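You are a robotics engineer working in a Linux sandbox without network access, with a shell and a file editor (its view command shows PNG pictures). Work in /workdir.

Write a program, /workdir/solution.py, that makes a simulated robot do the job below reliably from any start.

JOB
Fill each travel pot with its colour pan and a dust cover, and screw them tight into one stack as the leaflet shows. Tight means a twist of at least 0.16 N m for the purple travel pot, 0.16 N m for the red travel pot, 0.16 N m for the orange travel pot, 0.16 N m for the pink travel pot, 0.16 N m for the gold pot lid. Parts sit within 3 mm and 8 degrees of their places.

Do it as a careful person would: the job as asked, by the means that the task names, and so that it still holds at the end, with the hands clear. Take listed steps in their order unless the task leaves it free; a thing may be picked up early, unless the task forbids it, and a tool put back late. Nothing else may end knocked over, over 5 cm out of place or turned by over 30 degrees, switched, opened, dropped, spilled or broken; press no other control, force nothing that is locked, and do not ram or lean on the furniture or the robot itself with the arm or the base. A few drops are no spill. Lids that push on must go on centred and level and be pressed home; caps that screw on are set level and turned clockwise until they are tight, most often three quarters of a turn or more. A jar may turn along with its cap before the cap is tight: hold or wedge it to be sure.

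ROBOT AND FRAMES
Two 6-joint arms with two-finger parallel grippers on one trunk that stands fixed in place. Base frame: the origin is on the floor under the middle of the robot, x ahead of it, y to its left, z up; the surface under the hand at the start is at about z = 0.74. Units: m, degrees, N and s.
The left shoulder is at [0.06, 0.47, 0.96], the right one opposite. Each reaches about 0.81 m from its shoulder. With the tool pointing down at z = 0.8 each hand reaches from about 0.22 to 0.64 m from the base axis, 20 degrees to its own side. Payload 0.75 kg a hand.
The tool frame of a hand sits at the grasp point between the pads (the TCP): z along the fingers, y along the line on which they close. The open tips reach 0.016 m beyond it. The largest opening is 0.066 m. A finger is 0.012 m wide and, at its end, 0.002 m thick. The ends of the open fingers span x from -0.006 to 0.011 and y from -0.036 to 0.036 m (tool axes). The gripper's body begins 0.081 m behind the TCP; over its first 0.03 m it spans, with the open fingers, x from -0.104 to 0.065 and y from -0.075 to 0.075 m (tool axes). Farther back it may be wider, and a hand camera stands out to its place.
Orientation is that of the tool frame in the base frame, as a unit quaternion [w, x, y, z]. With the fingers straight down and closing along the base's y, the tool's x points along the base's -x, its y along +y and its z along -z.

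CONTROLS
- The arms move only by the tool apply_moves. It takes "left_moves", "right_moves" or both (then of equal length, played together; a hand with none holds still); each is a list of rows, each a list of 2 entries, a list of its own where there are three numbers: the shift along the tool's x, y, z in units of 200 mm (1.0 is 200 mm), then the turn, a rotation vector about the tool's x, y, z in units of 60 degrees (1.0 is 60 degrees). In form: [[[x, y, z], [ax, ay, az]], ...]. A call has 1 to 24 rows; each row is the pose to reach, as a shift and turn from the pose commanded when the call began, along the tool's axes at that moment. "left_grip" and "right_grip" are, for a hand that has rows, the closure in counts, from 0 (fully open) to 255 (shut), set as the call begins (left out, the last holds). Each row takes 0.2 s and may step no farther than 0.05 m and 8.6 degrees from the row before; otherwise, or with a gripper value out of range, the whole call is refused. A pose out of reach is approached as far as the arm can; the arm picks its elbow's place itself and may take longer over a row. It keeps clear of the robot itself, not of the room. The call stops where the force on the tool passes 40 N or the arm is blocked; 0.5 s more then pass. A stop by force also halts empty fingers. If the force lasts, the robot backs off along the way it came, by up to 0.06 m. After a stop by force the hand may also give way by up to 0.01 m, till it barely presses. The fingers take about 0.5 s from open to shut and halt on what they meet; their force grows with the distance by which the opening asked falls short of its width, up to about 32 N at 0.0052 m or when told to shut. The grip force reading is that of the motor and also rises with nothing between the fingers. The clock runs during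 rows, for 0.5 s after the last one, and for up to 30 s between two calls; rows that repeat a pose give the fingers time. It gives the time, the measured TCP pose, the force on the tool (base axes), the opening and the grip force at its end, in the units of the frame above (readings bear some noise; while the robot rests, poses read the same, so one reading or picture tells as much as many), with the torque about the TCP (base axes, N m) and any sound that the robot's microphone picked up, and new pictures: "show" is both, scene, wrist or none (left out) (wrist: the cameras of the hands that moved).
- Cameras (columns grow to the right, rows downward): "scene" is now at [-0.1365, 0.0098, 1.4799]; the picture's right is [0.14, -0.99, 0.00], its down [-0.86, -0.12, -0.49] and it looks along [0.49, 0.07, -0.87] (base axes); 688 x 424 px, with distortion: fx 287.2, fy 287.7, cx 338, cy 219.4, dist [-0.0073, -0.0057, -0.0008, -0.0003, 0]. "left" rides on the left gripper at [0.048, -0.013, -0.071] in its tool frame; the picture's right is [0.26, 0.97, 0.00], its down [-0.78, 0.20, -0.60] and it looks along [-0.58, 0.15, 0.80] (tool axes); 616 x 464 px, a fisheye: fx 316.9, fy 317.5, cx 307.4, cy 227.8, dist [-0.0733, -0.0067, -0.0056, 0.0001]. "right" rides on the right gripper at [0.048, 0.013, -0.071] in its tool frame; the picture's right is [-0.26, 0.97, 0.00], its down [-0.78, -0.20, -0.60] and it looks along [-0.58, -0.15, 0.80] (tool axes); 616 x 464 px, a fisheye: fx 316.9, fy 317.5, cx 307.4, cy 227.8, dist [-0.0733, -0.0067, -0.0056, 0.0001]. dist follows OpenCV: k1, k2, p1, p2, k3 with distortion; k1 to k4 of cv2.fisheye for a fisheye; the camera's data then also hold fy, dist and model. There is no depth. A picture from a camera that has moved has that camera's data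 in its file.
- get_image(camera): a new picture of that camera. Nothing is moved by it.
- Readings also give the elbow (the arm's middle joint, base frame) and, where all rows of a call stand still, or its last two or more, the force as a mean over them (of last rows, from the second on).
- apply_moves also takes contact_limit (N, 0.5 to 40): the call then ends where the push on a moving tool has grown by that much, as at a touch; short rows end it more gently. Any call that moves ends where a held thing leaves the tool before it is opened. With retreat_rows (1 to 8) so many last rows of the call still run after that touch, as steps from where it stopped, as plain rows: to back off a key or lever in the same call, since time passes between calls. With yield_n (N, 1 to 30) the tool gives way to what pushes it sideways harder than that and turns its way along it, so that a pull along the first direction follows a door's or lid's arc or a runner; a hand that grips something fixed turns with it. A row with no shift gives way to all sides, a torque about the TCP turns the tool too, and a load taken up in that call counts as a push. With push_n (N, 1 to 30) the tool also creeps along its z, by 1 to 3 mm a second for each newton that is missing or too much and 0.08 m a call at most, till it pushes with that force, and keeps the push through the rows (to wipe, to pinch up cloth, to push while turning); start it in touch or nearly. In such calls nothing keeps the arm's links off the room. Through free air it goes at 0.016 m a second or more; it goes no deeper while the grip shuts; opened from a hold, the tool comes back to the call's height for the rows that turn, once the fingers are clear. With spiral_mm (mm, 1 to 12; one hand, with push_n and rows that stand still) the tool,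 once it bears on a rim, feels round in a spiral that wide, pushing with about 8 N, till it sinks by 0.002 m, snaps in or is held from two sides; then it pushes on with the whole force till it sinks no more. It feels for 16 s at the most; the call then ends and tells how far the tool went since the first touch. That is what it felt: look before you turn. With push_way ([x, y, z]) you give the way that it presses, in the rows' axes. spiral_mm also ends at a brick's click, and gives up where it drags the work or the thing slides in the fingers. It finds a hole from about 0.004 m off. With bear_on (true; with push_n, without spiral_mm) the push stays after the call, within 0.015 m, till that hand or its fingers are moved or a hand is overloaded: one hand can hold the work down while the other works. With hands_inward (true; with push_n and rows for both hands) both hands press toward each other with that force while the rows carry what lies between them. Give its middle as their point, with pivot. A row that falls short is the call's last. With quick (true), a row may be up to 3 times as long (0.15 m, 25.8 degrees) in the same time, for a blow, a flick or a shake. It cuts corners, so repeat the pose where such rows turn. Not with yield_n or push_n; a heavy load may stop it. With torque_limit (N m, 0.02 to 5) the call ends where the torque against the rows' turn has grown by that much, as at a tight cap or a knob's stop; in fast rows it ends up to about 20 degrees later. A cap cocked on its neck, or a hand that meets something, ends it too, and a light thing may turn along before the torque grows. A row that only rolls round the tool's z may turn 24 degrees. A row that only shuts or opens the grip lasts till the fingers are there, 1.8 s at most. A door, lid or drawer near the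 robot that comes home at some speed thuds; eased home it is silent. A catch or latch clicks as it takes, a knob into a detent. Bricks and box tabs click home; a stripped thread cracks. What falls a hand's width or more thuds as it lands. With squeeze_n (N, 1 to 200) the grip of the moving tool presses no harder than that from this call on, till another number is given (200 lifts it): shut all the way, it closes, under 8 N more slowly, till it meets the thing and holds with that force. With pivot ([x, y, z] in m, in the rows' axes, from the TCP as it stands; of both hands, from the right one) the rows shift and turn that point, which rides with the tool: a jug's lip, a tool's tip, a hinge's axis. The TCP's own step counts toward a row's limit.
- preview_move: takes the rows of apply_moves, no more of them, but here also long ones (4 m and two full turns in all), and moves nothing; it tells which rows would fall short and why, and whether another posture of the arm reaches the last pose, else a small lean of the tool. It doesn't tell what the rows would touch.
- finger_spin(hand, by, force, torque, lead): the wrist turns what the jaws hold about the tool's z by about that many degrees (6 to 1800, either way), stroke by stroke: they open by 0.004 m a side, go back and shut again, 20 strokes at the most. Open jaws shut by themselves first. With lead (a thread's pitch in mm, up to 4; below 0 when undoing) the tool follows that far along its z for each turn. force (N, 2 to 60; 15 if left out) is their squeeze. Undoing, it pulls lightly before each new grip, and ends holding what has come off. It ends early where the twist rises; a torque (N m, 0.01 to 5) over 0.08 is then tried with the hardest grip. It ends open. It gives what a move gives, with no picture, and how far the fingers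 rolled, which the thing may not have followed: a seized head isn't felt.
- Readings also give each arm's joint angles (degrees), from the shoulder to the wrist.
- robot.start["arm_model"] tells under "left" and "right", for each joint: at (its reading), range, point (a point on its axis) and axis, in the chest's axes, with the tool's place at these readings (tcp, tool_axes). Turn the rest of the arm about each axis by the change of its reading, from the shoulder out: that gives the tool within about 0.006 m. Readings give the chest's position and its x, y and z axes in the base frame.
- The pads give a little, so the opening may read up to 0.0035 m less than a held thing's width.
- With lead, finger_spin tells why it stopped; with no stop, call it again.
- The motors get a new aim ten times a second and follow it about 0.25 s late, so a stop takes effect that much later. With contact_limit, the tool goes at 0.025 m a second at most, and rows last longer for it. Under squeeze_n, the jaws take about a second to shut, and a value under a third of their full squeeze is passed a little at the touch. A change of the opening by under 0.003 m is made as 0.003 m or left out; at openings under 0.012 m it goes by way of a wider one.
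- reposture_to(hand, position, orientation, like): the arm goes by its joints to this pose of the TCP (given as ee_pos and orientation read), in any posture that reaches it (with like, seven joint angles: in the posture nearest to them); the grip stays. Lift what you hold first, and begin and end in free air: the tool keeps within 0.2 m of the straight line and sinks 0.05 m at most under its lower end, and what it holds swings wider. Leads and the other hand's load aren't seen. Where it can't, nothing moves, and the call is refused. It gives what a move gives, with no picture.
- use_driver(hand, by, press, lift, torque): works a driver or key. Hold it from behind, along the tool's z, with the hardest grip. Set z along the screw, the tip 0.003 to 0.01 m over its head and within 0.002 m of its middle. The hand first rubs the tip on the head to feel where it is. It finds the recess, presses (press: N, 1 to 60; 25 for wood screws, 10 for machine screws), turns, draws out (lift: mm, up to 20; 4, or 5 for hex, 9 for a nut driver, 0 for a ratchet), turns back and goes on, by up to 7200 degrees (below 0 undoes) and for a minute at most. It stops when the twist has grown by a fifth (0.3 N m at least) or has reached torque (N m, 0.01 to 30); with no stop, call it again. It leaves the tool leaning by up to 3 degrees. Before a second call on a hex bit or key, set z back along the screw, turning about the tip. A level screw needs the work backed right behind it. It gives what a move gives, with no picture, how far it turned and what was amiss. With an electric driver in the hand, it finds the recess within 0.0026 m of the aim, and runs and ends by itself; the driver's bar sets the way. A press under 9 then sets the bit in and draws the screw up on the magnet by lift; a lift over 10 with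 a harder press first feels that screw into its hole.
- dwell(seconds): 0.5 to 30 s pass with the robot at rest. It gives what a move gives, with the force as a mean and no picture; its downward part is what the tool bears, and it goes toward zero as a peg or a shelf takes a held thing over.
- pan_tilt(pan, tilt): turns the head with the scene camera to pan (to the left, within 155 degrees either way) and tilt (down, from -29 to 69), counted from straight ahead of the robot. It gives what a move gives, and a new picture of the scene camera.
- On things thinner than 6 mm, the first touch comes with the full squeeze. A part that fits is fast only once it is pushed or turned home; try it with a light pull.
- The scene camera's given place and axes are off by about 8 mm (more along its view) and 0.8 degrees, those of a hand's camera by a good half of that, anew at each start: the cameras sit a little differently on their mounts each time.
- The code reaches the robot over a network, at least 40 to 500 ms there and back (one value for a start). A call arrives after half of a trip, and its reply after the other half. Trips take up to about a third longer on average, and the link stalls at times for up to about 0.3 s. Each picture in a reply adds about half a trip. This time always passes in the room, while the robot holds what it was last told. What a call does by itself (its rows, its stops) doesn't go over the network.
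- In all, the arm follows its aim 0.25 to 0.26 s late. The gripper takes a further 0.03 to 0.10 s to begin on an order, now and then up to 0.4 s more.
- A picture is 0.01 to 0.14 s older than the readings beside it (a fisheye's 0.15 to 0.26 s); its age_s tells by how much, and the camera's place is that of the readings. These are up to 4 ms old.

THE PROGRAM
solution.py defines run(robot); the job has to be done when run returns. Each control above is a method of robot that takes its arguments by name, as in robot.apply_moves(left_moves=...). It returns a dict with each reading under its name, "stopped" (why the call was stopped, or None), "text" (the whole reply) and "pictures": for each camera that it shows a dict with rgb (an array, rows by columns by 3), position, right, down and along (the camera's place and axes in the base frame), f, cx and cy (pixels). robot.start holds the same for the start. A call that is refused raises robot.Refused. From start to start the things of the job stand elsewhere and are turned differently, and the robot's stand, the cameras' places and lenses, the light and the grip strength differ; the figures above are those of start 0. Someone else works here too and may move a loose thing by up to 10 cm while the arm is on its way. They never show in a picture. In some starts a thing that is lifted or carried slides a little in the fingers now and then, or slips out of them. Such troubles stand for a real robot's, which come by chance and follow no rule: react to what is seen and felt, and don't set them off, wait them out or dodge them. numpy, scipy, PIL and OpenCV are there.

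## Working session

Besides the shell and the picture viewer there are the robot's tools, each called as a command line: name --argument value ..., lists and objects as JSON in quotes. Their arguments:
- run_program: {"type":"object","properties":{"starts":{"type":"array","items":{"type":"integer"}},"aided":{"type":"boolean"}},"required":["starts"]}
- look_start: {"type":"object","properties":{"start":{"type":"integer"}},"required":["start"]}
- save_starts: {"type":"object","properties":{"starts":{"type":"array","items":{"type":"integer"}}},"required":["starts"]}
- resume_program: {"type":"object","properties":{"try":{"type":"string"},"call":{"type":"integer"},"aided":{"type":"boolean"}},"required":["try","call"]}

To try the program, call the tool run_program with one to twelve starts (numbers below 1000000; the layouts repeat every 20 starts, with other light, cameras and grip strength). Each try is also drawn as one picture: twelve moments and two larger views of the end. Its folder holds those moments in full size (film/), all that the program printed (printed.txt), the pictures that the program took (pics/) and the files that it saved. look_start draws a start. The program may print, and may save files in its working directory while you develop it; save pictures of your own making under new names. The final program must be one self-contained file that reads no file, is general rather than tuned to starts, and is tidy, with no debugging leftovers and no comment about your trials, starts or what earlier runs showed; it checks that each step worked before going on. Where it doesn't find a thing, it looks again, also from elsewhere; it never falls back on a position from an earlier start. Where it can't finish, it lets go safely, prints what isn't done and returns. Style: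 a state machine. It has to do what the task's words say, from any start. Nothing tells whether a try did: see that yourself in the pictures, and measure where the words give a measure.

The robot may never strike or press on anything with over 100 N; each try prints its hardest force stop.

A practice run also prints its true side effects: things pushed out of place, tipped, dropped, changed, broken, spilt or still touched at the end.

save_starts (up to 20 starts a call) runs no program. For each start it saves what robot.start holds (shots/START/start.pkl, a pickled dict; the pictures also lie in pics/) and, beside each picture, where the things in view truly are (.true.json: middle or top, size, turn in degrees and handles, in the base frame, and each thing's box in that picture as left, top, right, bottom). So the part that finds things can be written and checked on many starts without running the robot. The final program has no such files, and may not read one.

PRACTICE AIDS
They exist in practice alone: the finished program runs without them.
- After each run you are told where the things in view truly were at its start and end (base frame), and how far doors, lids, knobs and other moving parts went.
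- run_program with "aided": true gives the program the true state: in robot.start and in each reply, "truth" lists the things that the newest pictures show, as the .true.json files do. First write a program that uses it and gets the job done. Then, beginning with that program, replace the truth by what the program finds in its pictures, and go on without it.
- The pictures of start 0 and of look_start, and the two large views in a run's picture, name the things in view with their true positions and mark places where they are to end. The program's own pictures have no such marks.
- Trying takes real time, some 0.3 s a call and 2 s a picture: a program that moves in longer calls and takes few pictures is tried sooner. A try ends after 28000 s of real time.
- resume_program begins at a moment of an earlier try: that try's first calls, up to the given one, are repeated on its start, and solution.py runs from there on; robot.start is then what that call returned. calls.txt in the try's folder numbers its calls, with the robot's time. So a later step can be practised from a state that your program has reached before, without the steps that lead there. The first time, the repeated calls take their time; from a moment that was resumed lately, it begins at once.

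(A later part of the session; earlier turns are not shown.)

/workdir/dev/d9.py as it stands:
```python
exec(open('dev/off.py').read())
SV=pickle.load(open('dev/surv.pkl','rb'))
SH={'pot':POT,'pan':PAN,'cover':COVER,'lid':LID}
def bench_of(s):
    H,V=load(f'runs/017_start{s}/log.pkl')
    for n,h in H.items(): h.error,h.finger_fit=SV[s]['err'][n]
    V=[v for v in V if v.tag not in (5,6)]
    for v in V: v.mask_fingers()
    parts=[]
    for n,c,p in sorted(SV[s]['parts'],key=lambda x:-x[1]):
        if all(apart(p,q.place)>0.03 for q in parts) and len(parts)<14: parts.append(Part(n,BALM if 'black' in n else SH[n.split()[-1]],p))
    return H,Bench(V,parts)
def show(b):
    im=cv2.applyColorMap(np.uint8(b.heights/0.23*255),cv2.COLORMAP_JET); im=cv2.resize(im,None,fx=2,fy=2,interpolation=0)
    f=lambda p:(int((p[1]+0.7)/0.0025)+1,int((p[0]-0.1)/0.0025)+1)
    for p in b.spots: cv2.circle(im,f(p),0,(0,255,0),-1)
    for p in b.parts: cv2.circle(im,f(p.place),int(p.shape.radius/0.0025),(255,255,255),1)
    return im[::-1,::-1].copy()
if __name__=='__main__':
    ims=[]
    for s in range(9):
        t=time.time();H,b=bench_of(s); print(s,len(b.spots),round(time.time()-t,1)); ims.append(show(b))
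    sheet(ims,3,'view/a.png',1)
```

```bash
cd /workdir; python3 dev/so.py 025; python3 dev/sum.py 025_start16 | head -50 | cut -c1-240; python3 dev/sum.py 025_start3 | head -70 | cut -c1-330
```

```text
025_start0 0 before [ 0.1 -0.2  0.3] land [ 0.2 -0.3  0.7] |0.3| dz [-0.1 -1.8 -1.7]  
025_start0 3 before [ 0.9 -0.2  0.6] land [ 0.8 -0.   2.7] |0.8| dz [-0.1 -1.4 -1.3]  
025_start0 6 before [ 0.5  0.2 -0.3] land [-0.5 -1.2  1.6] |1.3| dz [-0.2 -2.5 -2.4]  
025_start0 12 before [1.3 1.  0.7] land [-0.  -0.  -0.1] |0.0| dz [-0.3 -2.8 -2.4] regrip 
025_start0 12 before [ 0.7  0.5 -0.1] land [0.7 0.5 0.2] |0.9| dz [-0.4 -2.5 -2.2] regrip 
025_start16 0 before [ 0.5  0.3 -0.3] land [0.1 1.  0.7] |1.0| dz [ 0.  -2.4 -2.1]  
025_start18 0 before [ 0.6 -0.3 -0.7] land [ 0.5 -0.7  0.8] |0.8| dz [-0.1 -2.5 -2.3]  
025_start18 3 before [ 0.1  0.2 -0.1] land [ 1.4 -1.8  2.4] |2.3| dz [-0.3 -0.3 -0.2]  
025_start18 3 before [ 0.1 -0.6 -0.4] land [ 0.1 -0.8  1. ] |0.8| dz [-0.1 -2.7 -2.3]  
025_start18 6 before [ 0.2 -0.  -1.2] land [ 0.8 -0.5  0.7] |1.0| dz [-0.2 -2.3 -2.2]  
025_start18 12 before [-0.5  1.4  1.4] land [0.  0.8 1.4] |0.8| dz [-0.9 -2.8 -2.6] regrip 
025_start3 0 before [-0.9  0.1  0.7] land [-0.5  0.7  1. ] |0.8| dz [ 0.  -1.9 -0.4]  
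025_start3 3 before [-0.6  0.1  0.3] land [0.2 1.1 1.2] |1.1| dz [ 0.  -2.1 -1.9]  
025_start3 6 before [0.1 0.7 1.6] land [0.5 0.7 0.8] |0.9| dz [ 0.1 -2.2 -2. ]  
025_start3 12 before [-0.1  0.7 -1.5] land [0.  0.6 0.9] |0.6| dz [-1.9 -3.7 -3.5] regrip 
== runs/025_start16/trace.txt
SURVEY0
CHOOSE_SITE0 site [ 0.34 -0.19  0.74] right
CLEAR_SITE0
STAGE0 cover
PICK0 right cover part1.00(0.1,0.6,0.2)
PUT0 right held0.94 d(0.0,-0.2) a(0.4,0.0)
CLEAR_SITE0
PICK0 left black pot part0.99(-0.3,-1.4,-0.4)
PUT0 left held0.78 d(0.2,0.9) a(0.2,0.1)
CLEAR_SITE0
STAGE0 purple pot
PICK0 left purple pot part0.96(0.5,-0.2,-0.4)
PUT0 left held0.97 d(1.0,2.5) a(-0.9,0.1)
PICK0 right purple pot part0.94(3.6,-1.0,0.6)
SET_ON0 held0.97 d(-0.0,-0.7) a(0.3,0.1) top1.00(0.3,1.2,-0.2) held0.96 d(-0.1,-0.0) a(0.8,0.1) top0.98(0.2,-0.1,-0.2)
RUN_DOWN0 R0.7
HOLD0
TIGHTEN0 | 0.5 0.2 0.3 0.0 0.3 0.2 0.6 0.7 0.4 0.6 0.8 2.4 2.4 5.5
SET_DOWN0
INSPECT0 top0.97(-0.5,1.1,-0.3)
PICK1 right purple pan part1.00(1.9,1.0,-2.1)
FILL1 held1.00 d(0.4,-0.0) a(-0.9,-0.0) top1.00(-0.0,-0.3,-0.5)
INSPECT1 top0.98(-2.0,1.4,0.3) fill1.00(0.1,1.1,11.0)
PICK2 right cover part1.00(0.4,-0.7,0.0)
FILL2 held0.89 d(-0.1,0.0) a(0.9,-1.1) top1.00(0.2,-0.1,-0.1)
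INSPECT2 top0.97(-0.0,0.3,-0.3) fill0.92(-0.2,-0.5,20.7)
STAGE3 red pot
PICK3 left red pot TROUBLE the red pot is not where it was
RECOVER3
FREE3 left
REVIEW3 NOTE find_top failed top0.94(-0.5,-1.1,0.2)
SEARCH3 NOTE [('cover', [335, -64]), ('cover', [506, 98]), ('red pan', [398, 143]), ('cover', [495, -155]), ('pink pan', [497, -83]), ('pink pot', [398, 69]), ('lid', [409, -47]), ('orange pot', [575, -41]), ('orange pan', [577, 42]), ('red
STAGE3 red pot
PICK3 left red pot part0.95(-0.3,-0.3,0.9)
PUT3 left held0.94 d(-1.6,-0.7) a(0.5,0.3)
PICK3 right red pot part0.95(1.9,-1.8,0.5)
SET_ON3 held0.94 d(-0.1,-0.7) a(0.3,-0.2) top0.85(0.1,0.6,-0.3) held0.92 d(-0.1,-0.1) a(0.9,-0.1) NOTE find_top failed TROUBLE the stack is not where it was
RECOVER3
FREE3 right
PUT3 right held0.97 d(0.6,-0.1) a(-3.7,-0.0)
REVIEW3 NOTE find_top failed NOTE find_top failed
SEARCH3
FIND_STACK3
FIND_STACK3 TROUBLE the stack is not found
RECOVER3
FREE3 right
REVIEW3 NOTE find_top failed NOTE find_top failed
SEARCH3
FIND_STACK3
== runs/025_start3/trace.txt
SURVEY0
CHOOSE_SITE0 site [ 0.45 -0.09  0.74] right
CLEAR_SITE0
PICK0 right black pot part0.91(0.9,0.2,2.2)
PUT0 right held0.90 d(0.4,1.0) a(0.5,0.2)
CLEAR_SITE0
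PICK0 right purple pot part0.92(-0.2,0.7,0.4)
SET_ON0 held0.96 d(-0.9,0.1) a(0.5,0.1) top1.00(-0.6,-0.5,0.3) held0.98 d(-0.0,-0.0) a(0.2,-0.0) top0.98(-0.2,-0.7,0.1)
RUN_DOWN0 R0.5
TRY_THREAD0 NOTE find_top failed
HOLD0
TIGHTEN0 | 0.6 0.6 0.5 0.6 0.7 0.4 0.5 0.5 0.5 0.8 0.5 0.7 0.4 0.3 0.4 0.5 | 1.6 2.1 2.5 5.6
SET_DOWN0
INSPECT0 top0.85(-0.3,-0.3,-0.1)
PICK1 right purple pan part1.00(1.4,-0.2,-0.5)
FILL1 held1.00 d(-0.7,-0.2) a(-0.4,0.2) top0.90(-0.1,-0.0,1.2)
INSPECT1 top0.90(0.0,-0.3,-0.1) fill1.00(0.4,1.0,10.6)
PICK2 right cover part1.00(-0.0,-0.7,0.0)
FILL2 held0.83 d(-1.3,-0.4) a(0.2,-0.1) top0.96(0.1,-0.3,0.1)
INSPECT2 top0.95(-0.8,-0.8,0.1) fill0.96(-0.5,-0.8,20.7)
STAGE3 red pot TROUBLE no way to move the red pot
RECOVER3
FREE3 right
REVIEW3 NOTE find_top failed top0.92(0.5,0.6,-0.3)
SEARCH3 NOTE [('cover', [406, 16]), ('pink pot', [338, -22]), ('lid', [555, 55]), ('orange pot', [378, 86]), ('red pot', [590, -27]), ('cover', [390, -399]), ('pink pan', [318, -167]), ('red pan', [504, -358]), ('orange pan', [504, -209]), ('cover', [579, -342]), ('black pot', [448, -92])]
STAGE3 red pot TROUBLE no way to move the red pot
RECOVER3
FREE3 right
REVIEW3 NOTE find_top failed top0.88(0.1,-0.0,-0.3)
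SEARCH3 NOTE [('cover', [406, 16]), ('pink pot', [338, -22]), ('lid', [555, 55]), ('orange pot', [378, 86]), ('red pot', [589, -27]), ('cover', [390, -400]), ('pink pan', [317, -168]), ('red pan', [504, -358]), ('orange pan', [503, -210]), ('cover', [578, -342]), ('black pot', [448, -92])]
STAGE3 red pot TROUBLE no way to move the red pot
RECOVER3
FREE3 right
REVIEW3 NOTE find_top failed top0.86(0.4,0.2,-0.8)
SEARCH3 NOTE [('cover', [406, 15]), ('orange pot', [378, 85]), ('red pot', [589, -27]), ('pink pot', [338, -23]), ('lid', [555, 56]), ('cover', [579, -341]), ('red pan', [504, -358]), ('pink pan', [317, -168]), ('cover', [390, -399]), ('orange pan', [503, -209]), ('black pot', [449, -92])]
STAGE3 red pot TROUBLE no way to move the red pot
RECOVER3
FREE3 right
REVIEW3 NOTE find_top failed top0.98(-0.5,-0.3,-0.0)
SEARCH3 NOTE [('cover', [406, 16]), ('lid', [555, 55]), ('pink pot', [338, -23]), ('orange pot', [378, 85]), ('red pot', [589, -27]), ('cover', [390, -399]), ('pink pan', [317, -168]), ('cover', [579, -341]), ('red pan', [504, -358]), ('orange pan', [504, -209]), ('black pot', [448, -92])]
STAGE3 red pot TROUBLE no way to move the red pot
RECOVER3
FREE3 right
REVIEW3 NOTE find_top failed top0.90(1.6,-0.2,-0.1)
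SEARCH3 NOTE [('cover', [406, 15]), ('lid', [555, 55]), ('pink pot', [338, -22]), ('orange pot', [378, 85]), ('red pot', [589, -27]), ('cover', [390, -399]), ('pink pan', [316, -168]), ('cover', [579, -341]), ('red pan', [504, -358]), ('orange pan', [504, -209]), ('black pot', [450, -92])]
STAGE3 red pot TROUBLE no way to move the red pot
RECOVER3
FREE3 right
REVIEW3 NOTE find_top failed top0.94(-0.9,0.9,-1.9)
SEARCH3 NOTE [('cover', [406, 15]), ('orange pot', [378, 85]), ('lid', [555, 55]), ('pink pot', [338, -22]), ('red pot', [589, -28]), ('cover', [578, -341]), ('pink pan', [317, -167]), ('cover', [390, -399]), ('red pan', [504, -359]), ('orange pan', [504, -209]), ('black pot', [449, -91])]
STAGE3 red pot TROUBLE no way to move the red pot
RECOVER3
FREE3 right
REVIEW3 NOTE find_top failed top0.94(-0.7,-1.0,0.1)
SEARCH3 NOTE [('cover', [406, 15]), ('lid', [555, 55]), ('orange pot', [378, 86]), ('pink pot', [338, -22]), ('red pot', [589, -27]), ('pink pan', [317, -167]), ('cover', [389, -400]), ('cover', [579, -342]), ('orange pan', [503, -208]), ('red pan', [502, -358]), ('black pot', [448, -92])]
STAGE3 red pot
PICK3 right red pot part0.99(-0.2,1.8,0.7)
PUT3 right held0.90 d(0.2,-0.5) a(-0.1,-0.0)
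PICK3 right red pot part0.95(-2.1,-0.6,0.1)
SET_ON3 held0.98 d(1.0,-0.1) a(0.2,0.1) top0.91(-0.5,0.6,-0.4) held0.99 d(-0.1,-0.0) a(0.5,0.1) top0.86(0.6,0.4,-0.1) held0.98 d(-0.0,0.0) a(0.0,-0.0) top0.91(1.4,1.8,-0.5)
RUN_DOWN3 R0.7
HOLD3
TIGHTEN3 | 0.6 0.5 0.5 0.5 0.2 0.4 0.4 0.5 0.4 0.6 0.5 0.4 1.3 1.7 2.0 2.4 2.5 5.3
SET_DOWN3
INSPECT3 top0.98(-0.6,-2.6,-0.1)
PICK4 right red pan part1.00(2.1,-0.5,0.5)
FILL4 held0.93 d(-0.5,-0.2) a(-0.4,0.1) top0.94(1.2,0.6,-0.1)
INSPECT4 top0.93(-0.3,0.2,-0.1) fill1.00(-1.3,-0.1,10.8)
PICK5 right cover part1.00(0.3,0.7,1.0)
```

```bash
cd /workdir && for s in 18 0; do python3 dev/sum.py 025_start$s 'SET_ON|RUN_D|TRY|TIGHT|REV|RETAKE|REC|TROUB' | cut -c1-260; done
```

```text
== runs/025_start18/trace.txt
SET_ON0 held0.95 d(-1.1,-0.2) a(0.4,-0.0) top1.00(2.3,-0.9,0.2) held0.95 d(-0.1,-0.0) a(0.1,-0.0) top1.00(-0.6,0.9,0.1) held0.96 d(-0.0,0.0) a(-0.0,0.0) top1.00(1.2,-1.9,0.0)
RUN_DOWN0 R0.4
TIGHTEN0 | 0.5 0.6 0.8 0.8 0.3 0.2 0.8 0.6 0.4 0.6 0.7 2.0 2.4 2.4 4.8
SET_ON3 held0.94 d(-0.0,-0.1) a(0.2,-0.2) top0.86(-0.2,0.2,0.1) held0.95 d(-0.0,-0.0) a(0.2,-0.1) top0.84(-1.5,1.0,0.0) held0.95 d(-0.0,-0.0) a(-0.0,0.0) top0.83(3.3,-3.6,0.0)
RUN_DOWN3 R0.6
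TRY_THREAD3 top0.84(-5.7,-7.0,0.4)
SET_ON3 held0.95 d(-0.1,-0.1) a(1.1,-0.1) top0.89(-0.3,0.1,0.2)
RUN_DOWN3 R0.6
TIGHTEN3 | 0.8 0.9 0.7 0.8 0.5 0.7 0.8 0.7 0.6 0.6 0.6 2.5 2.2 5.5
SET_ON6 held0.96 d(-0.4,-0.7) a(0.2,-0.0) top0.85(-0.5,0.1,0.2)
RUN_DOWN6 R0.5
TRY_THREAD6 NOTE find_top failed
TIGHTEN6 | 0.4 0.3 0.5 0.4 0.3 0.1 0.2 0.5 0.5 0.4 0.8 0.8 1.1 2.7 2.8 3.8
SET_ON9 held0.97 d(0.4,0.1) a(0.2,-0.2) top0.86(-0.8,0.8,-0.1) TROUBLE test: let go
RECOVER9
REVIEW9 top0.86(0.6,0.3,3.2)
RETAKE9
TRY_THREAD9 NOTE find_top failed
TIGHTEN9 0.1 0.3 0.4 0.7 0.4 0.5 0.6 0.5 0.7 0.9 0.7 0.8 0.8 0.2 0.4 0.9 | 0.6 0.5 0.6 0.5 0.3 0.5 0.3 0.6 0.5 0.8 0.5 0.5 1.1 2.3 5.9
SET_ON12 held0.97 d(-2.3,1.2) a(0.2,-0.5) top0.93(-0.6,0.2,-0.6)
RUN_DOWN12 R0.7
TRY_THREAD12 NOTE find_top failed
TIGHTEN12 | 0.5 0.8 0.8 0.6 0.1 0.8 0.5 0.2 0.6 0.8 0.5 0.6 0.3 0.8 1.9 1.9 | 4.5
== runs/025_start0/trace.txt
SET_ON0 held0.97 d(0.0,0.1) a(0.1,0.1) top1.00(0.7,-0.1,0.3)
RUN_DOWN0 R0.2
TIGHTEN0 | 0.4 0.5 0.5 0.7 0.7 0.3 0.4 0.3 0.6 0.4 0.6 0.4 0.5 0.6 0.7 0.5 | 1.5 1.8 2.3 2.2 5.4
SET_ON3 held0.96 d(-0.2,0.3) a(0.1,0.1) top0.86(0.4,0.5,-0.4) held0.98 d(-0.1,-0.0) a(0.8,-0.1) top0.86(-1.5,-2.0,-0.6) held0.98 d(-0.0,0.0) a(-0.1,0.1) top0.80(2.1,2.3,-0.7)
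RUN_DOWN3 R0.2
TIGHTEN3 | 0.4 0.6 0.3 0.5 0.3 0.5 0.6 0.7 0.7 0.9 0.7 0.8 0.8 0.5 0.6 0.4 | 0.3 0.3 0.3 0.5 0.6 0.5 0.5 0.7 0.7 1.1 2.2 4.2
SET_ON6 held0.97 d(-0.6,0.3) a(0.2,0.1) top0.76(-0.6,0.4,-0.8)
RUN_DOWN6 R0.3
TRY_THREAD6 NOTE find_top failed
TIGHTEN6 | 0.5 0.6 0.3 0.7 0.6 0.5 0.2 0.5 0.6 0.2 0.8 2.2 2.1 2.9 4.2
SET_ON9 held0.97 d(-0.6,-0.1) a(0.1,0.1) top0.81(-1.1,-0.5,-0.5) TROUBLE test: let go
RECOVER9
REVIEW9 top0.92(1.3,0.9,3.1)
RETAKE9
TRY_THREAD9 NOTE find_top failed
TIGHTEN9 0.7 0.4 0.6 0.4 0.1 0.8 0.4 0.4 0.6 0.5 0.4 0.5 0.5 0.5 0.7 0.7 | 0.5 0.4 0.3 0.3 0.6 0.7 0.4 0.3 0.2 1.2 2.4 3.8
SET_ON12 held0.99 d(-1.8,1.0) a(-0.6,-1.3) top0.96(-0.1,0.1,-1.1)
RUN_DOWN12 R0.7
TRY_THREAD12 top0.93(8.4,0.3,-2.1)
SET_ON12 held0.82 d(0.1,0.6) a(-0.5,-0.7) top0.87(0.2,-0.3,-1.3)
RUN_DOWN12 R0.5
TIGHTEN12 | 0.6 0.3 0.6 0.2 0.5 0.6 0.6 0.3 0.6 0.5 0.6 1.5 1.7 1.9 2.0 3.1 1.8 3.7
```

```bash
cd /workdir && n=$(grep -n "^SET_ON 3" runs/025_start16/trace.txt | head -1 | cut -d: -f1); sed -n $n,$((n+50))p runs/025_start16/trace.txt | cut -c1-190;  n=$(grep -n "^SET_ON 12" runs/025_start0/trace.txt | head -1 | cut -d: -f1); sed -n $n,$((n+75))p runs/025_start0/trace.txt | grep -v miss| cut -c1-190
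```

```text
SET_ON 3  real 478
  #167 395.5 r st [ 322.59 -113.89  828.13   89.62    0.04] w 48.8 F [6.9, 8.7, -3.7] M [-0.14, 0.2, -0.04]  
  #168 399.3 r st [ 309.15 -196.55  839.13  150.01   -0.2 ] w 48.8 F [-1.1, -1.3, -2.5] M [0.19, -0.18, -0.05]  
     miss [ 0.09  0.16 -0.26  0.01 -0.2 ] lag [-0.07  0.02 -0.08  0.2   0.2  -0.16]
   view 43 right purple pot [ 337 -180  781] t0 y-110 | cover [ 337 -181  791] t0 y-136 | red pot [ 308 -190  835] t1 y-138
   held: support 0.94 foot [-0.52  0.02 20.12] d [-0.06  0.02 -0.72] axis [ 0.29 -0.08] was [0.   0.08]
   find_top: support 0.85 [ 337.68 -186.91  764.92] moved [ 0.06  0.64 -0.33]
  #169 401.5 r st [ 338.91 -185.53  818.39  149.91    0.15] w 48.8 F [-3.3, -2.5, -2.9] M [0.1, -0.09, -0.01]  
     miss [-1.36 -0.92 -1.12 -0.09  0.15] lag [-0.    0.02 -0.29 -0.11  0.17  0.02]
  #170 403.1 r st [ 340.43 -184.7   819.28  150.01   -0.01] w 48.8 F [-1.1, -1.6, -0.6] M [-0.05, 0.13, -0.05]  
     miss [ 0.16 -0.09 -0.22  0.01 -0.01] lag [-0.   -0.04  0.02  0.09 -0.   -0.1 ]
  #171 404.7 r st [ 340.66 -183.43  816.8   149.99   -0.1 ] w 48.8 F [-2.2, -2.6, 2.6] M [-0.04, 0.07, 0.08]  
     miss [ 0.38  1.18  2.35 -0.01 -0.1 ] lag [ 0.01  0.24  0.18 -0.22 -0.21  0.22]
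  #172 405.8 r st [ 340.6  -183.63  816.13  150.09   -0.02] w 48.8 F [-1.5, -1.5, 12.4] M [-0.35, -0.01, 0.11]  
  #173 407.4 r st [ 340.98 -183.32  824.37  150.01    0.21] w 48.8 F [1.5, 0.8, -2.4] M [-0.18, 0.11, 0.03]  
     miss [ 0.37  0.31 -1.75 -0.08  0.24] lag [-0.02 -0.43  0.32  0.07 -0.19 -0.16]
  #174 409.4 r st [ 310.72 -194.88  837.7   149.89   -0.06] w 48.8 F [1.8, 1.7, -2.6] M [0.17, -0.15, -0.04]  
     miss [ 1.59  1.22 -0.97 -0.11 -0.06] lag [ 0.09 -0.3   0.29 -0.09  0.13 -0.01]
   view 44 right purple pot [ 309 -189  804] t1 y-108 | cover [ 310 -189  814] t1 y-136 | red pot [ 310 -189  833] t1 y-138
   held: support 0.92 foot [-0.62  0.07 20.06] d [-0.1   0.04 -0.05] axis [ 1.23 -0.15] was [ 0.29 -0.08]
NOTE find_top failed
TROUBLE the stack is not where it was
RECOVER 3  real 508
FREE 3 right real 508
  #175 411.4 r st [ 310.76 -195.33  856.26  149.6    -0.12] w 48.8 F [-2.0, -3.2, -3.0] M [0.12, -0.12, -0.03]  
     miss [ 0.04 -0.44 -1.44 -0.28 -0.06] lag [-0.01 -0.12 -0.16  0.15  0.28 -0.44]
  #176 412.3 r st [ 310.83 -195.23  856.35  149.62   -0.15] w 48.8 F [-2.7, -2.1, -2.1] M [0.1, -0.14, 0.01]  
PUT 3 right real 513
  #177 416.4 r st [ 376.83 -157.59  832.75   60.14   -0.92] w 48.7 F [-7.0, -6.7, 0.1] M [0.16, -0.2, -0.05]  
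  #178 420.2 r st [ 427.51 -119.78  813.73   -0.23    1.94] w 48.7 F [-5.2, -4.2, 26.2] M [-0.31, -0.01, 0.07]  
     miss [ 7.6  10.4  28.66 -0.23  3.17] lag [-0.18  2.61  1.31 -0.19 -0.64 -0.07]
   view 45 right 
   held: support 0.97 foot [-0.04  0.01 19.97] d [ 0.58 -0.05 -0.1 ] axis [-2.44 -0.17] was [ 1.23 -0.15]
  #179 422.4 r st [ 433.04 -115.63  792.74    0.45    7.16] w 47.3 F [-3.1, -2.0, 23.3] M [0.04, -0.29, 0.16]  
     miss [13.68 14.99 32.8   0.45  4.72] lag [-0.15  2.92  1.56 -0.1   0.24  0.47]
  #180 424.5 r st [ 432.9  -115.84  792.64    0.04    7.14] w 47.3 F [-1.1, -0.4, 23.7] M [0.03, -0.29, 0.12]  
     miss [13.54 14.78 33.2   0.04  4.7 ] lag [-0.14  3.    1.5  -0.1   0.23  0.12]
  #181 425.6 r st [ 423.37 -126.29  769.73   -0.06    3.89] w 63.3 F [2.5, 1.2, 2.6] M [-0.06, 0.11, 0.02]  
  #182 427.6 r st [ 424.89 -124.81  818.98    0.04    4.23] w 63.3 F [4.0, 4.0, -2.2] M [-0.04, -0.08, 0.02]  
     miss [1.51 1.48 1.25 0.1  0.34] lag [ 0.03 -0.04  0.3  -0.09  0.04  0.18]
REVIEW 3  real 538
  #183 429.9 r st [ 359.17 -166.09  870.87   -0.19    0.14] w 66.0 F [-2.8, -1.1, -2.5] M [0.17, -0.18, -0.03]  
     miss [ 0.47 -0.6   0.07 -0.19  0.14] lag [ 0.05  0.09 -0.14  0.12  0.17 -0.29]
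   view 46 right 
NOTE find_top failed
NOTE find_top failed
SEARCH 3  real 543
  #184 433.6 r st [ 251.1  -398.81 1019.71   -0.15    0.16] w 66.0 F [-1.1, 0.0, -2.5] M [0.1, -0.23, -0.03]  
     miss [ 1.1   1.19 -0.29 -0.15  0.16] lag [-0.13 -0.16  0.07 -0.07  0.24 -0.06]
  #185 436.5 l st [329.4  220.57 949.74  20.14  -0.  ] w 64.6 F [-2.0, 0.6, -0.9] M [0.05, -0.11, -0.02]  
     miss [-0.6   0.57 -0.26 -0.13 -0.  ] lag [ 0.09  0.15 -0.24 -0.21  0.15  0.26]
SET_ON 12  real 1481
  #488 1030.5 r st [ 389.15 -101.64  891.21   89.74   -0.31] w 48.3 F [-1.1, 0.2, -4.7] M [0.2, -0.07, -0.04]  
  #489 1034.4 r st [ 425.2  -136.01  913.94  150.16   -0.08] w 48.3 F [-2.5, -2.4, -1.2] M [-0.02, -0.12, 0.02]  
   view 70 right pink pan [ 455 -127  856] t0 y-21 | pink pot [ 455 -127  857] t0 y-160 | cover [ 455 -127  867] t0 y100
   held: support 0.99 foot [-1.54  0.48 20.78] d [-1.8   0.48  1.02] axis [-0.59 -1.26] was [-0.02  0.02]
   find_top: support 0.96 [ 454.05 -128.58  839.95] moved [-0.07  0.05 -1.05]
  #490 1036.8 r st [ 453.7  -124.49  894.52  149.92    0.08] w 48.3 F [3.6, 2.5, -0.5] M [-0.05, 0.17, -0.03]  
  #491 1038.6 r st [ 454.48 -123.93  891.96  150.02   -0.18] w 48.3 F [6.3, 5.4, 3.6] M [-0.18, 0.22, 0.0]  
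  #492 1039.8 r st [ 454.39 -124.03  891.78  150.02   -0.14] w 48.3 F [-0.7, -1.6, 5.7] M [-0.1, 0.09, -0.06]  
  #493 1041.0 r st [ 454.69 -123.8   891.86  150.02   -0.24] w 48.3 F [2.7, 2.1, 0.9] M [-0.05, 0.06, 0.01]  
  #494 1042.2 r st [ 454.74 -123.75  891.95  150.02   -0.26] w 66.0 F [5.7, 5.1, 0.0] M [-0.16, 0.14, -0.03]  
  #495 1044.0 r st [ 455.36 -127.61  889.38  149.96   -0.33] w 66.0 F [5.8, 6.2, 0.4] M [-0.09, 0.21, -0.01]  
  #496 1045.5 r st [ 454.02 -128.61  888.63  150.08   -0.01] w 66.0 F [2.3, 2.4, 0.0] M [-0.13, 0.12, 0.05]  
  #497 1047.2 r st [ 454.8  -128.98  890.18  150.17   -0.33] w 48.9 F [2.1, 1.2, -0.3] M [-0.03, 0.13, -0.02]  
RUN_DOWN 12  real 1513
  #498 1048.4 r st [ 454.36 -128.7   889.85  150.11   -0.23] w 48.9 F [-2.7, -1.5, 8.2] M [-0.11, 0.21, 0.01]  
  #499 1052.1 r st [ 454.65 -127.96  887.43 -149.17    0.  ] w 48.9 F [-3.7, -2.8, 4.4] M [0.13, -0.26, 0.08]  
     roll 300 lag 0.65
  #500 1053.2 r st [ 455.04 -127.75  887.78 -149.27   -0.07] w 48.9 F [1.7, 1.3, -0.2] M [-0.07, 0.04, 0.04]  
TRY_THREAD 12  real 1526
  #501 1055.0 r st [ 455.27 -128.    899.42 -149.26   -0.11] w 48.9 F [1.6, 1.7, -1.2] M [-0.02, 0.05, 0.01]  
  #502 1056.1 r st [ 455.35 -127.93  899.53 -149.25   -0.1 ] w 48.9 F [-3.3, -3.3, -0.8] M [0.03, -0.04, 0.01]  
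  #503 1058.9 r st [ 445.   -157.49  939.56 -149.19    0.05] w 48.9 F [3.2, 3.9, 1.1] M [-0.1, 0.07, 0.01]  
   view 71 right pink pot [ 463 -127  857] t0 y-68 | cover [ 463 -126  867] t0 y-169 | lid [ 446 -156  929] t10 y116
   find_top: support 0.93 [ 462.47 -128.33  838.92] moved [ 8.42  0.26 -2.08]
SET_ON 12  real 1534
  #504 1064.0 r st [ 440.22 -151.24  930.05  -62.69   -0.24] w 48.9 F [-3.2, -3.9, 1.7] M [-0.12, 0.13, 0.04]  
  #505 1069.0 r st [ 436.11 -140.13  919.34   89.74   -0.21] w 48.9 F [-1.0, -0.1, 2.8] M [-0.16, 0.08, 0.02]  
  #506 1073.7 r st [ 433.33 -136.34  912.39  150.05    0.21] w 48.9 F [-0.7, -0.9, -2.3] M [0.05, 0.0, 0.01]  
   view 72 right pink pan [ 464 -126  856] t0 y70 | pink pot [ 463 -127  857] t0 y-68 | cover [ 463 -126  867] t0 y-169
   held: support 0.82 foot [-0.72  0.22 21.06] d [0.06 0.22 0.61] axis [-0.14 -0.61] was [0.33 0.1 ]
   find_top: support 0.87 [ 462.68 -128.64  839.74] moved [ 0.21 -0.31 -1.26]
  #507 1076.1 r st [ 462.99 -130.61  895.89  150.09    0.09] w 48.9 F [-7.0, -6.1, -2.9] M [0.1, -0.13, -0.02]  
  #508 1077.7 r st [ 463.64 -128.14  896.25  150.13   -0.35] w 48.9 F [5.2, 4.8, 0.4] M [-0.03, 0.06, 0.02]  
  #509 1079.2 r st [ 463.59 -128.19  897.28  150.13   -0.28] w 48.9 F [4.8, 5.3, -0.2] M [-0.12, 0.13, -0.01]  
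  #510 1080.8 r st [ 462.87 -128.8   895.15  150.13    0.1 ] w 48.9 F [-5.0, -3.0, -3.0] M [0.13, -0.14, 0.03]  
  #511 1082.6 r st [ 463.92 -127.78  893.02  150.08   -0.26] w 48.9 F [0.8, 0.1, 0.9] M [0.21, -0.06, -0.04]  
  #512 1083.8 r st [ 463.41 -126.8   890.13  150.07   -0.14] w 48.9 F [-3.6, -2.1, 5.1] M [0.1, -0.06, -0.03]  
  #513 1084.9 r st [ 463.58 -126.5   890.19  150.07   -0.23] w 48.9 F [0.1, 0.6, -0.1] M [-0.02, 0.04, -0.03]  
  #514 1086.1 r st [ 463.87 -126.29  890.25  150.07   -0.32] w 66.0 F [4.1, 4.3, -0.3] M [-0.12, 0.09, -0.02]  
  #515 1087.7 r st [ 463.46 -128.03  889.62  150.04   -0.39] w 66.0 F [5.4, 4.6, 0.7] M [-0.15, 0.13, -0.02]  
  #516 1089.2 r st [ 463.4  -128.17  888.38  150.04   -0.23] w 66.0 F [2.1, 1.5, -0.3] M [-0.08, 0.1, -0.02]  
  #517 1090.8 r st [ 463.41 -128.09  888.53  150.04   -0.25] w 66.0 F [2.4, 2.1, -0.7] M [-0.08, 0.08, 0.02]  
  #518 1092.3 r st [ 463.37 -128.13  888.83  150.04   -0.27] w 66.0 F [4.1, 4.2, -0.7] M [-0.07, 0.11, -0.01]  
  #519 1094.0 r st [ 463.59 -127.98  888.79  150.04   -0.34] w 48.3 F [4.7, 4.9, 1.0] M [-0.17, 0.2, 0.01]  
RUN_DOWN 12  real 1578
  #520 1095.2 r st [ 463.48 -128.08  888.42  150.04   -0.25] w 48.3 F [-7.0, -5.4, 6.9] M [0.03, 0.02, -0.01]  
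  #521 1099.0 r st [ 463.78 -127.85  886.32 -149.43   -0.  ] w 48.3 F [0.3, 0.4, 7.5] M [-0.27, 0.31, 0.12]  
     roll 300 lag 0.45
  #522 1100.1 r st [ 463.72 -127.87  886.57 -149.54    0.04] w 48.3 F [-5.8, -5.2, -0.5] M [-0.05, 0.02, -0.01]  
HOLD 12  real 1593
  #523 1103.6 l st [570.54 100.54 964.31   0.01  89.86] w 26.4 F [-6.3, 4.1, 2.5] M [0.09, 0.23, 0.03]  
  #524 1108.2 l st [ 459.23 -125.6   847.89    0.03   89.59] w 66.0 F [0.9, -1.7, -1.7] M [0.08, 0.03, -0.03]  
  #525 1109.7 l st [ 463.13 -123.13  850.5     0.03   90.24] w 66.0 F [2.0, -0.8, -1.0] M [0.24, 0.1, -0.01]  
  #526 1111.2 l st [ 461.52 -124.27  847.37   -0.21   89.68] w 66.0 F [3.1, -4.2, -2.5] M [0.1, 0.1, 0.04]  
  #527 1112.9 l st [ 461.67 -124.13  848.24   -0.16   89.87] w 48.3 F [-1.5, 1.2, 0.1] M [-0.03, -0.05, 0.02]  
```

```bash
cd /workdir && cat dev/p1.py
```

```text
exec(open('dev/d9.py').read().split("if __name__")[0]); exec(open('src/d_job.py').read())
class Dry(Job):
    def __init__(s,H,b):
        s.hands=list(H.values()); s.bench=b; s.done=0; s.stack=None; s.out=[]; s.caught=False
    def pick(s,hand,part,st): s.held=part; s.out.append(f'{hand.name[0]}:{part.name}@{st[3]:.0f}/{st[4]:.0f}')
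    def put(s,hand,spot,swing): s.held.place=spot; s.out[-1]+=f'->{spot[:2]}'
    def set_on(s):
        s.bench.parts.remove(s.held); s.done+=1; s.stack.height=pots_on(s.done)*PITCH+POT.height
        if s.held.shape in (POT,LID):
            h=s.bench.hold_height(s.holder,s.site,s.bench.others(s.stack),TABLE+PITCH*pots_on(s.done)-0.016); s.out.append(f'H{h and round(h,3)}')
        return s.fetch
    fill=set_on
    def finish(s): pass
for s in map(int,sys.argv[1:]):
    H,b=bench_of(s)
    if len(b.parts)<14: continue
    j=Dry(H,b); st=j.choose_site; t=time.time()
    try:
        while st and len(j.out)<60: st=st()
    except Trouble as e: print('TROUBLE',e)
    print(s,j.builder.name,j.site[:2],len(j.out)-18,'%.0fs'%(time.time()-t),' '.join(o for o in j.out if '->' in o or o[0]=='H'))
```

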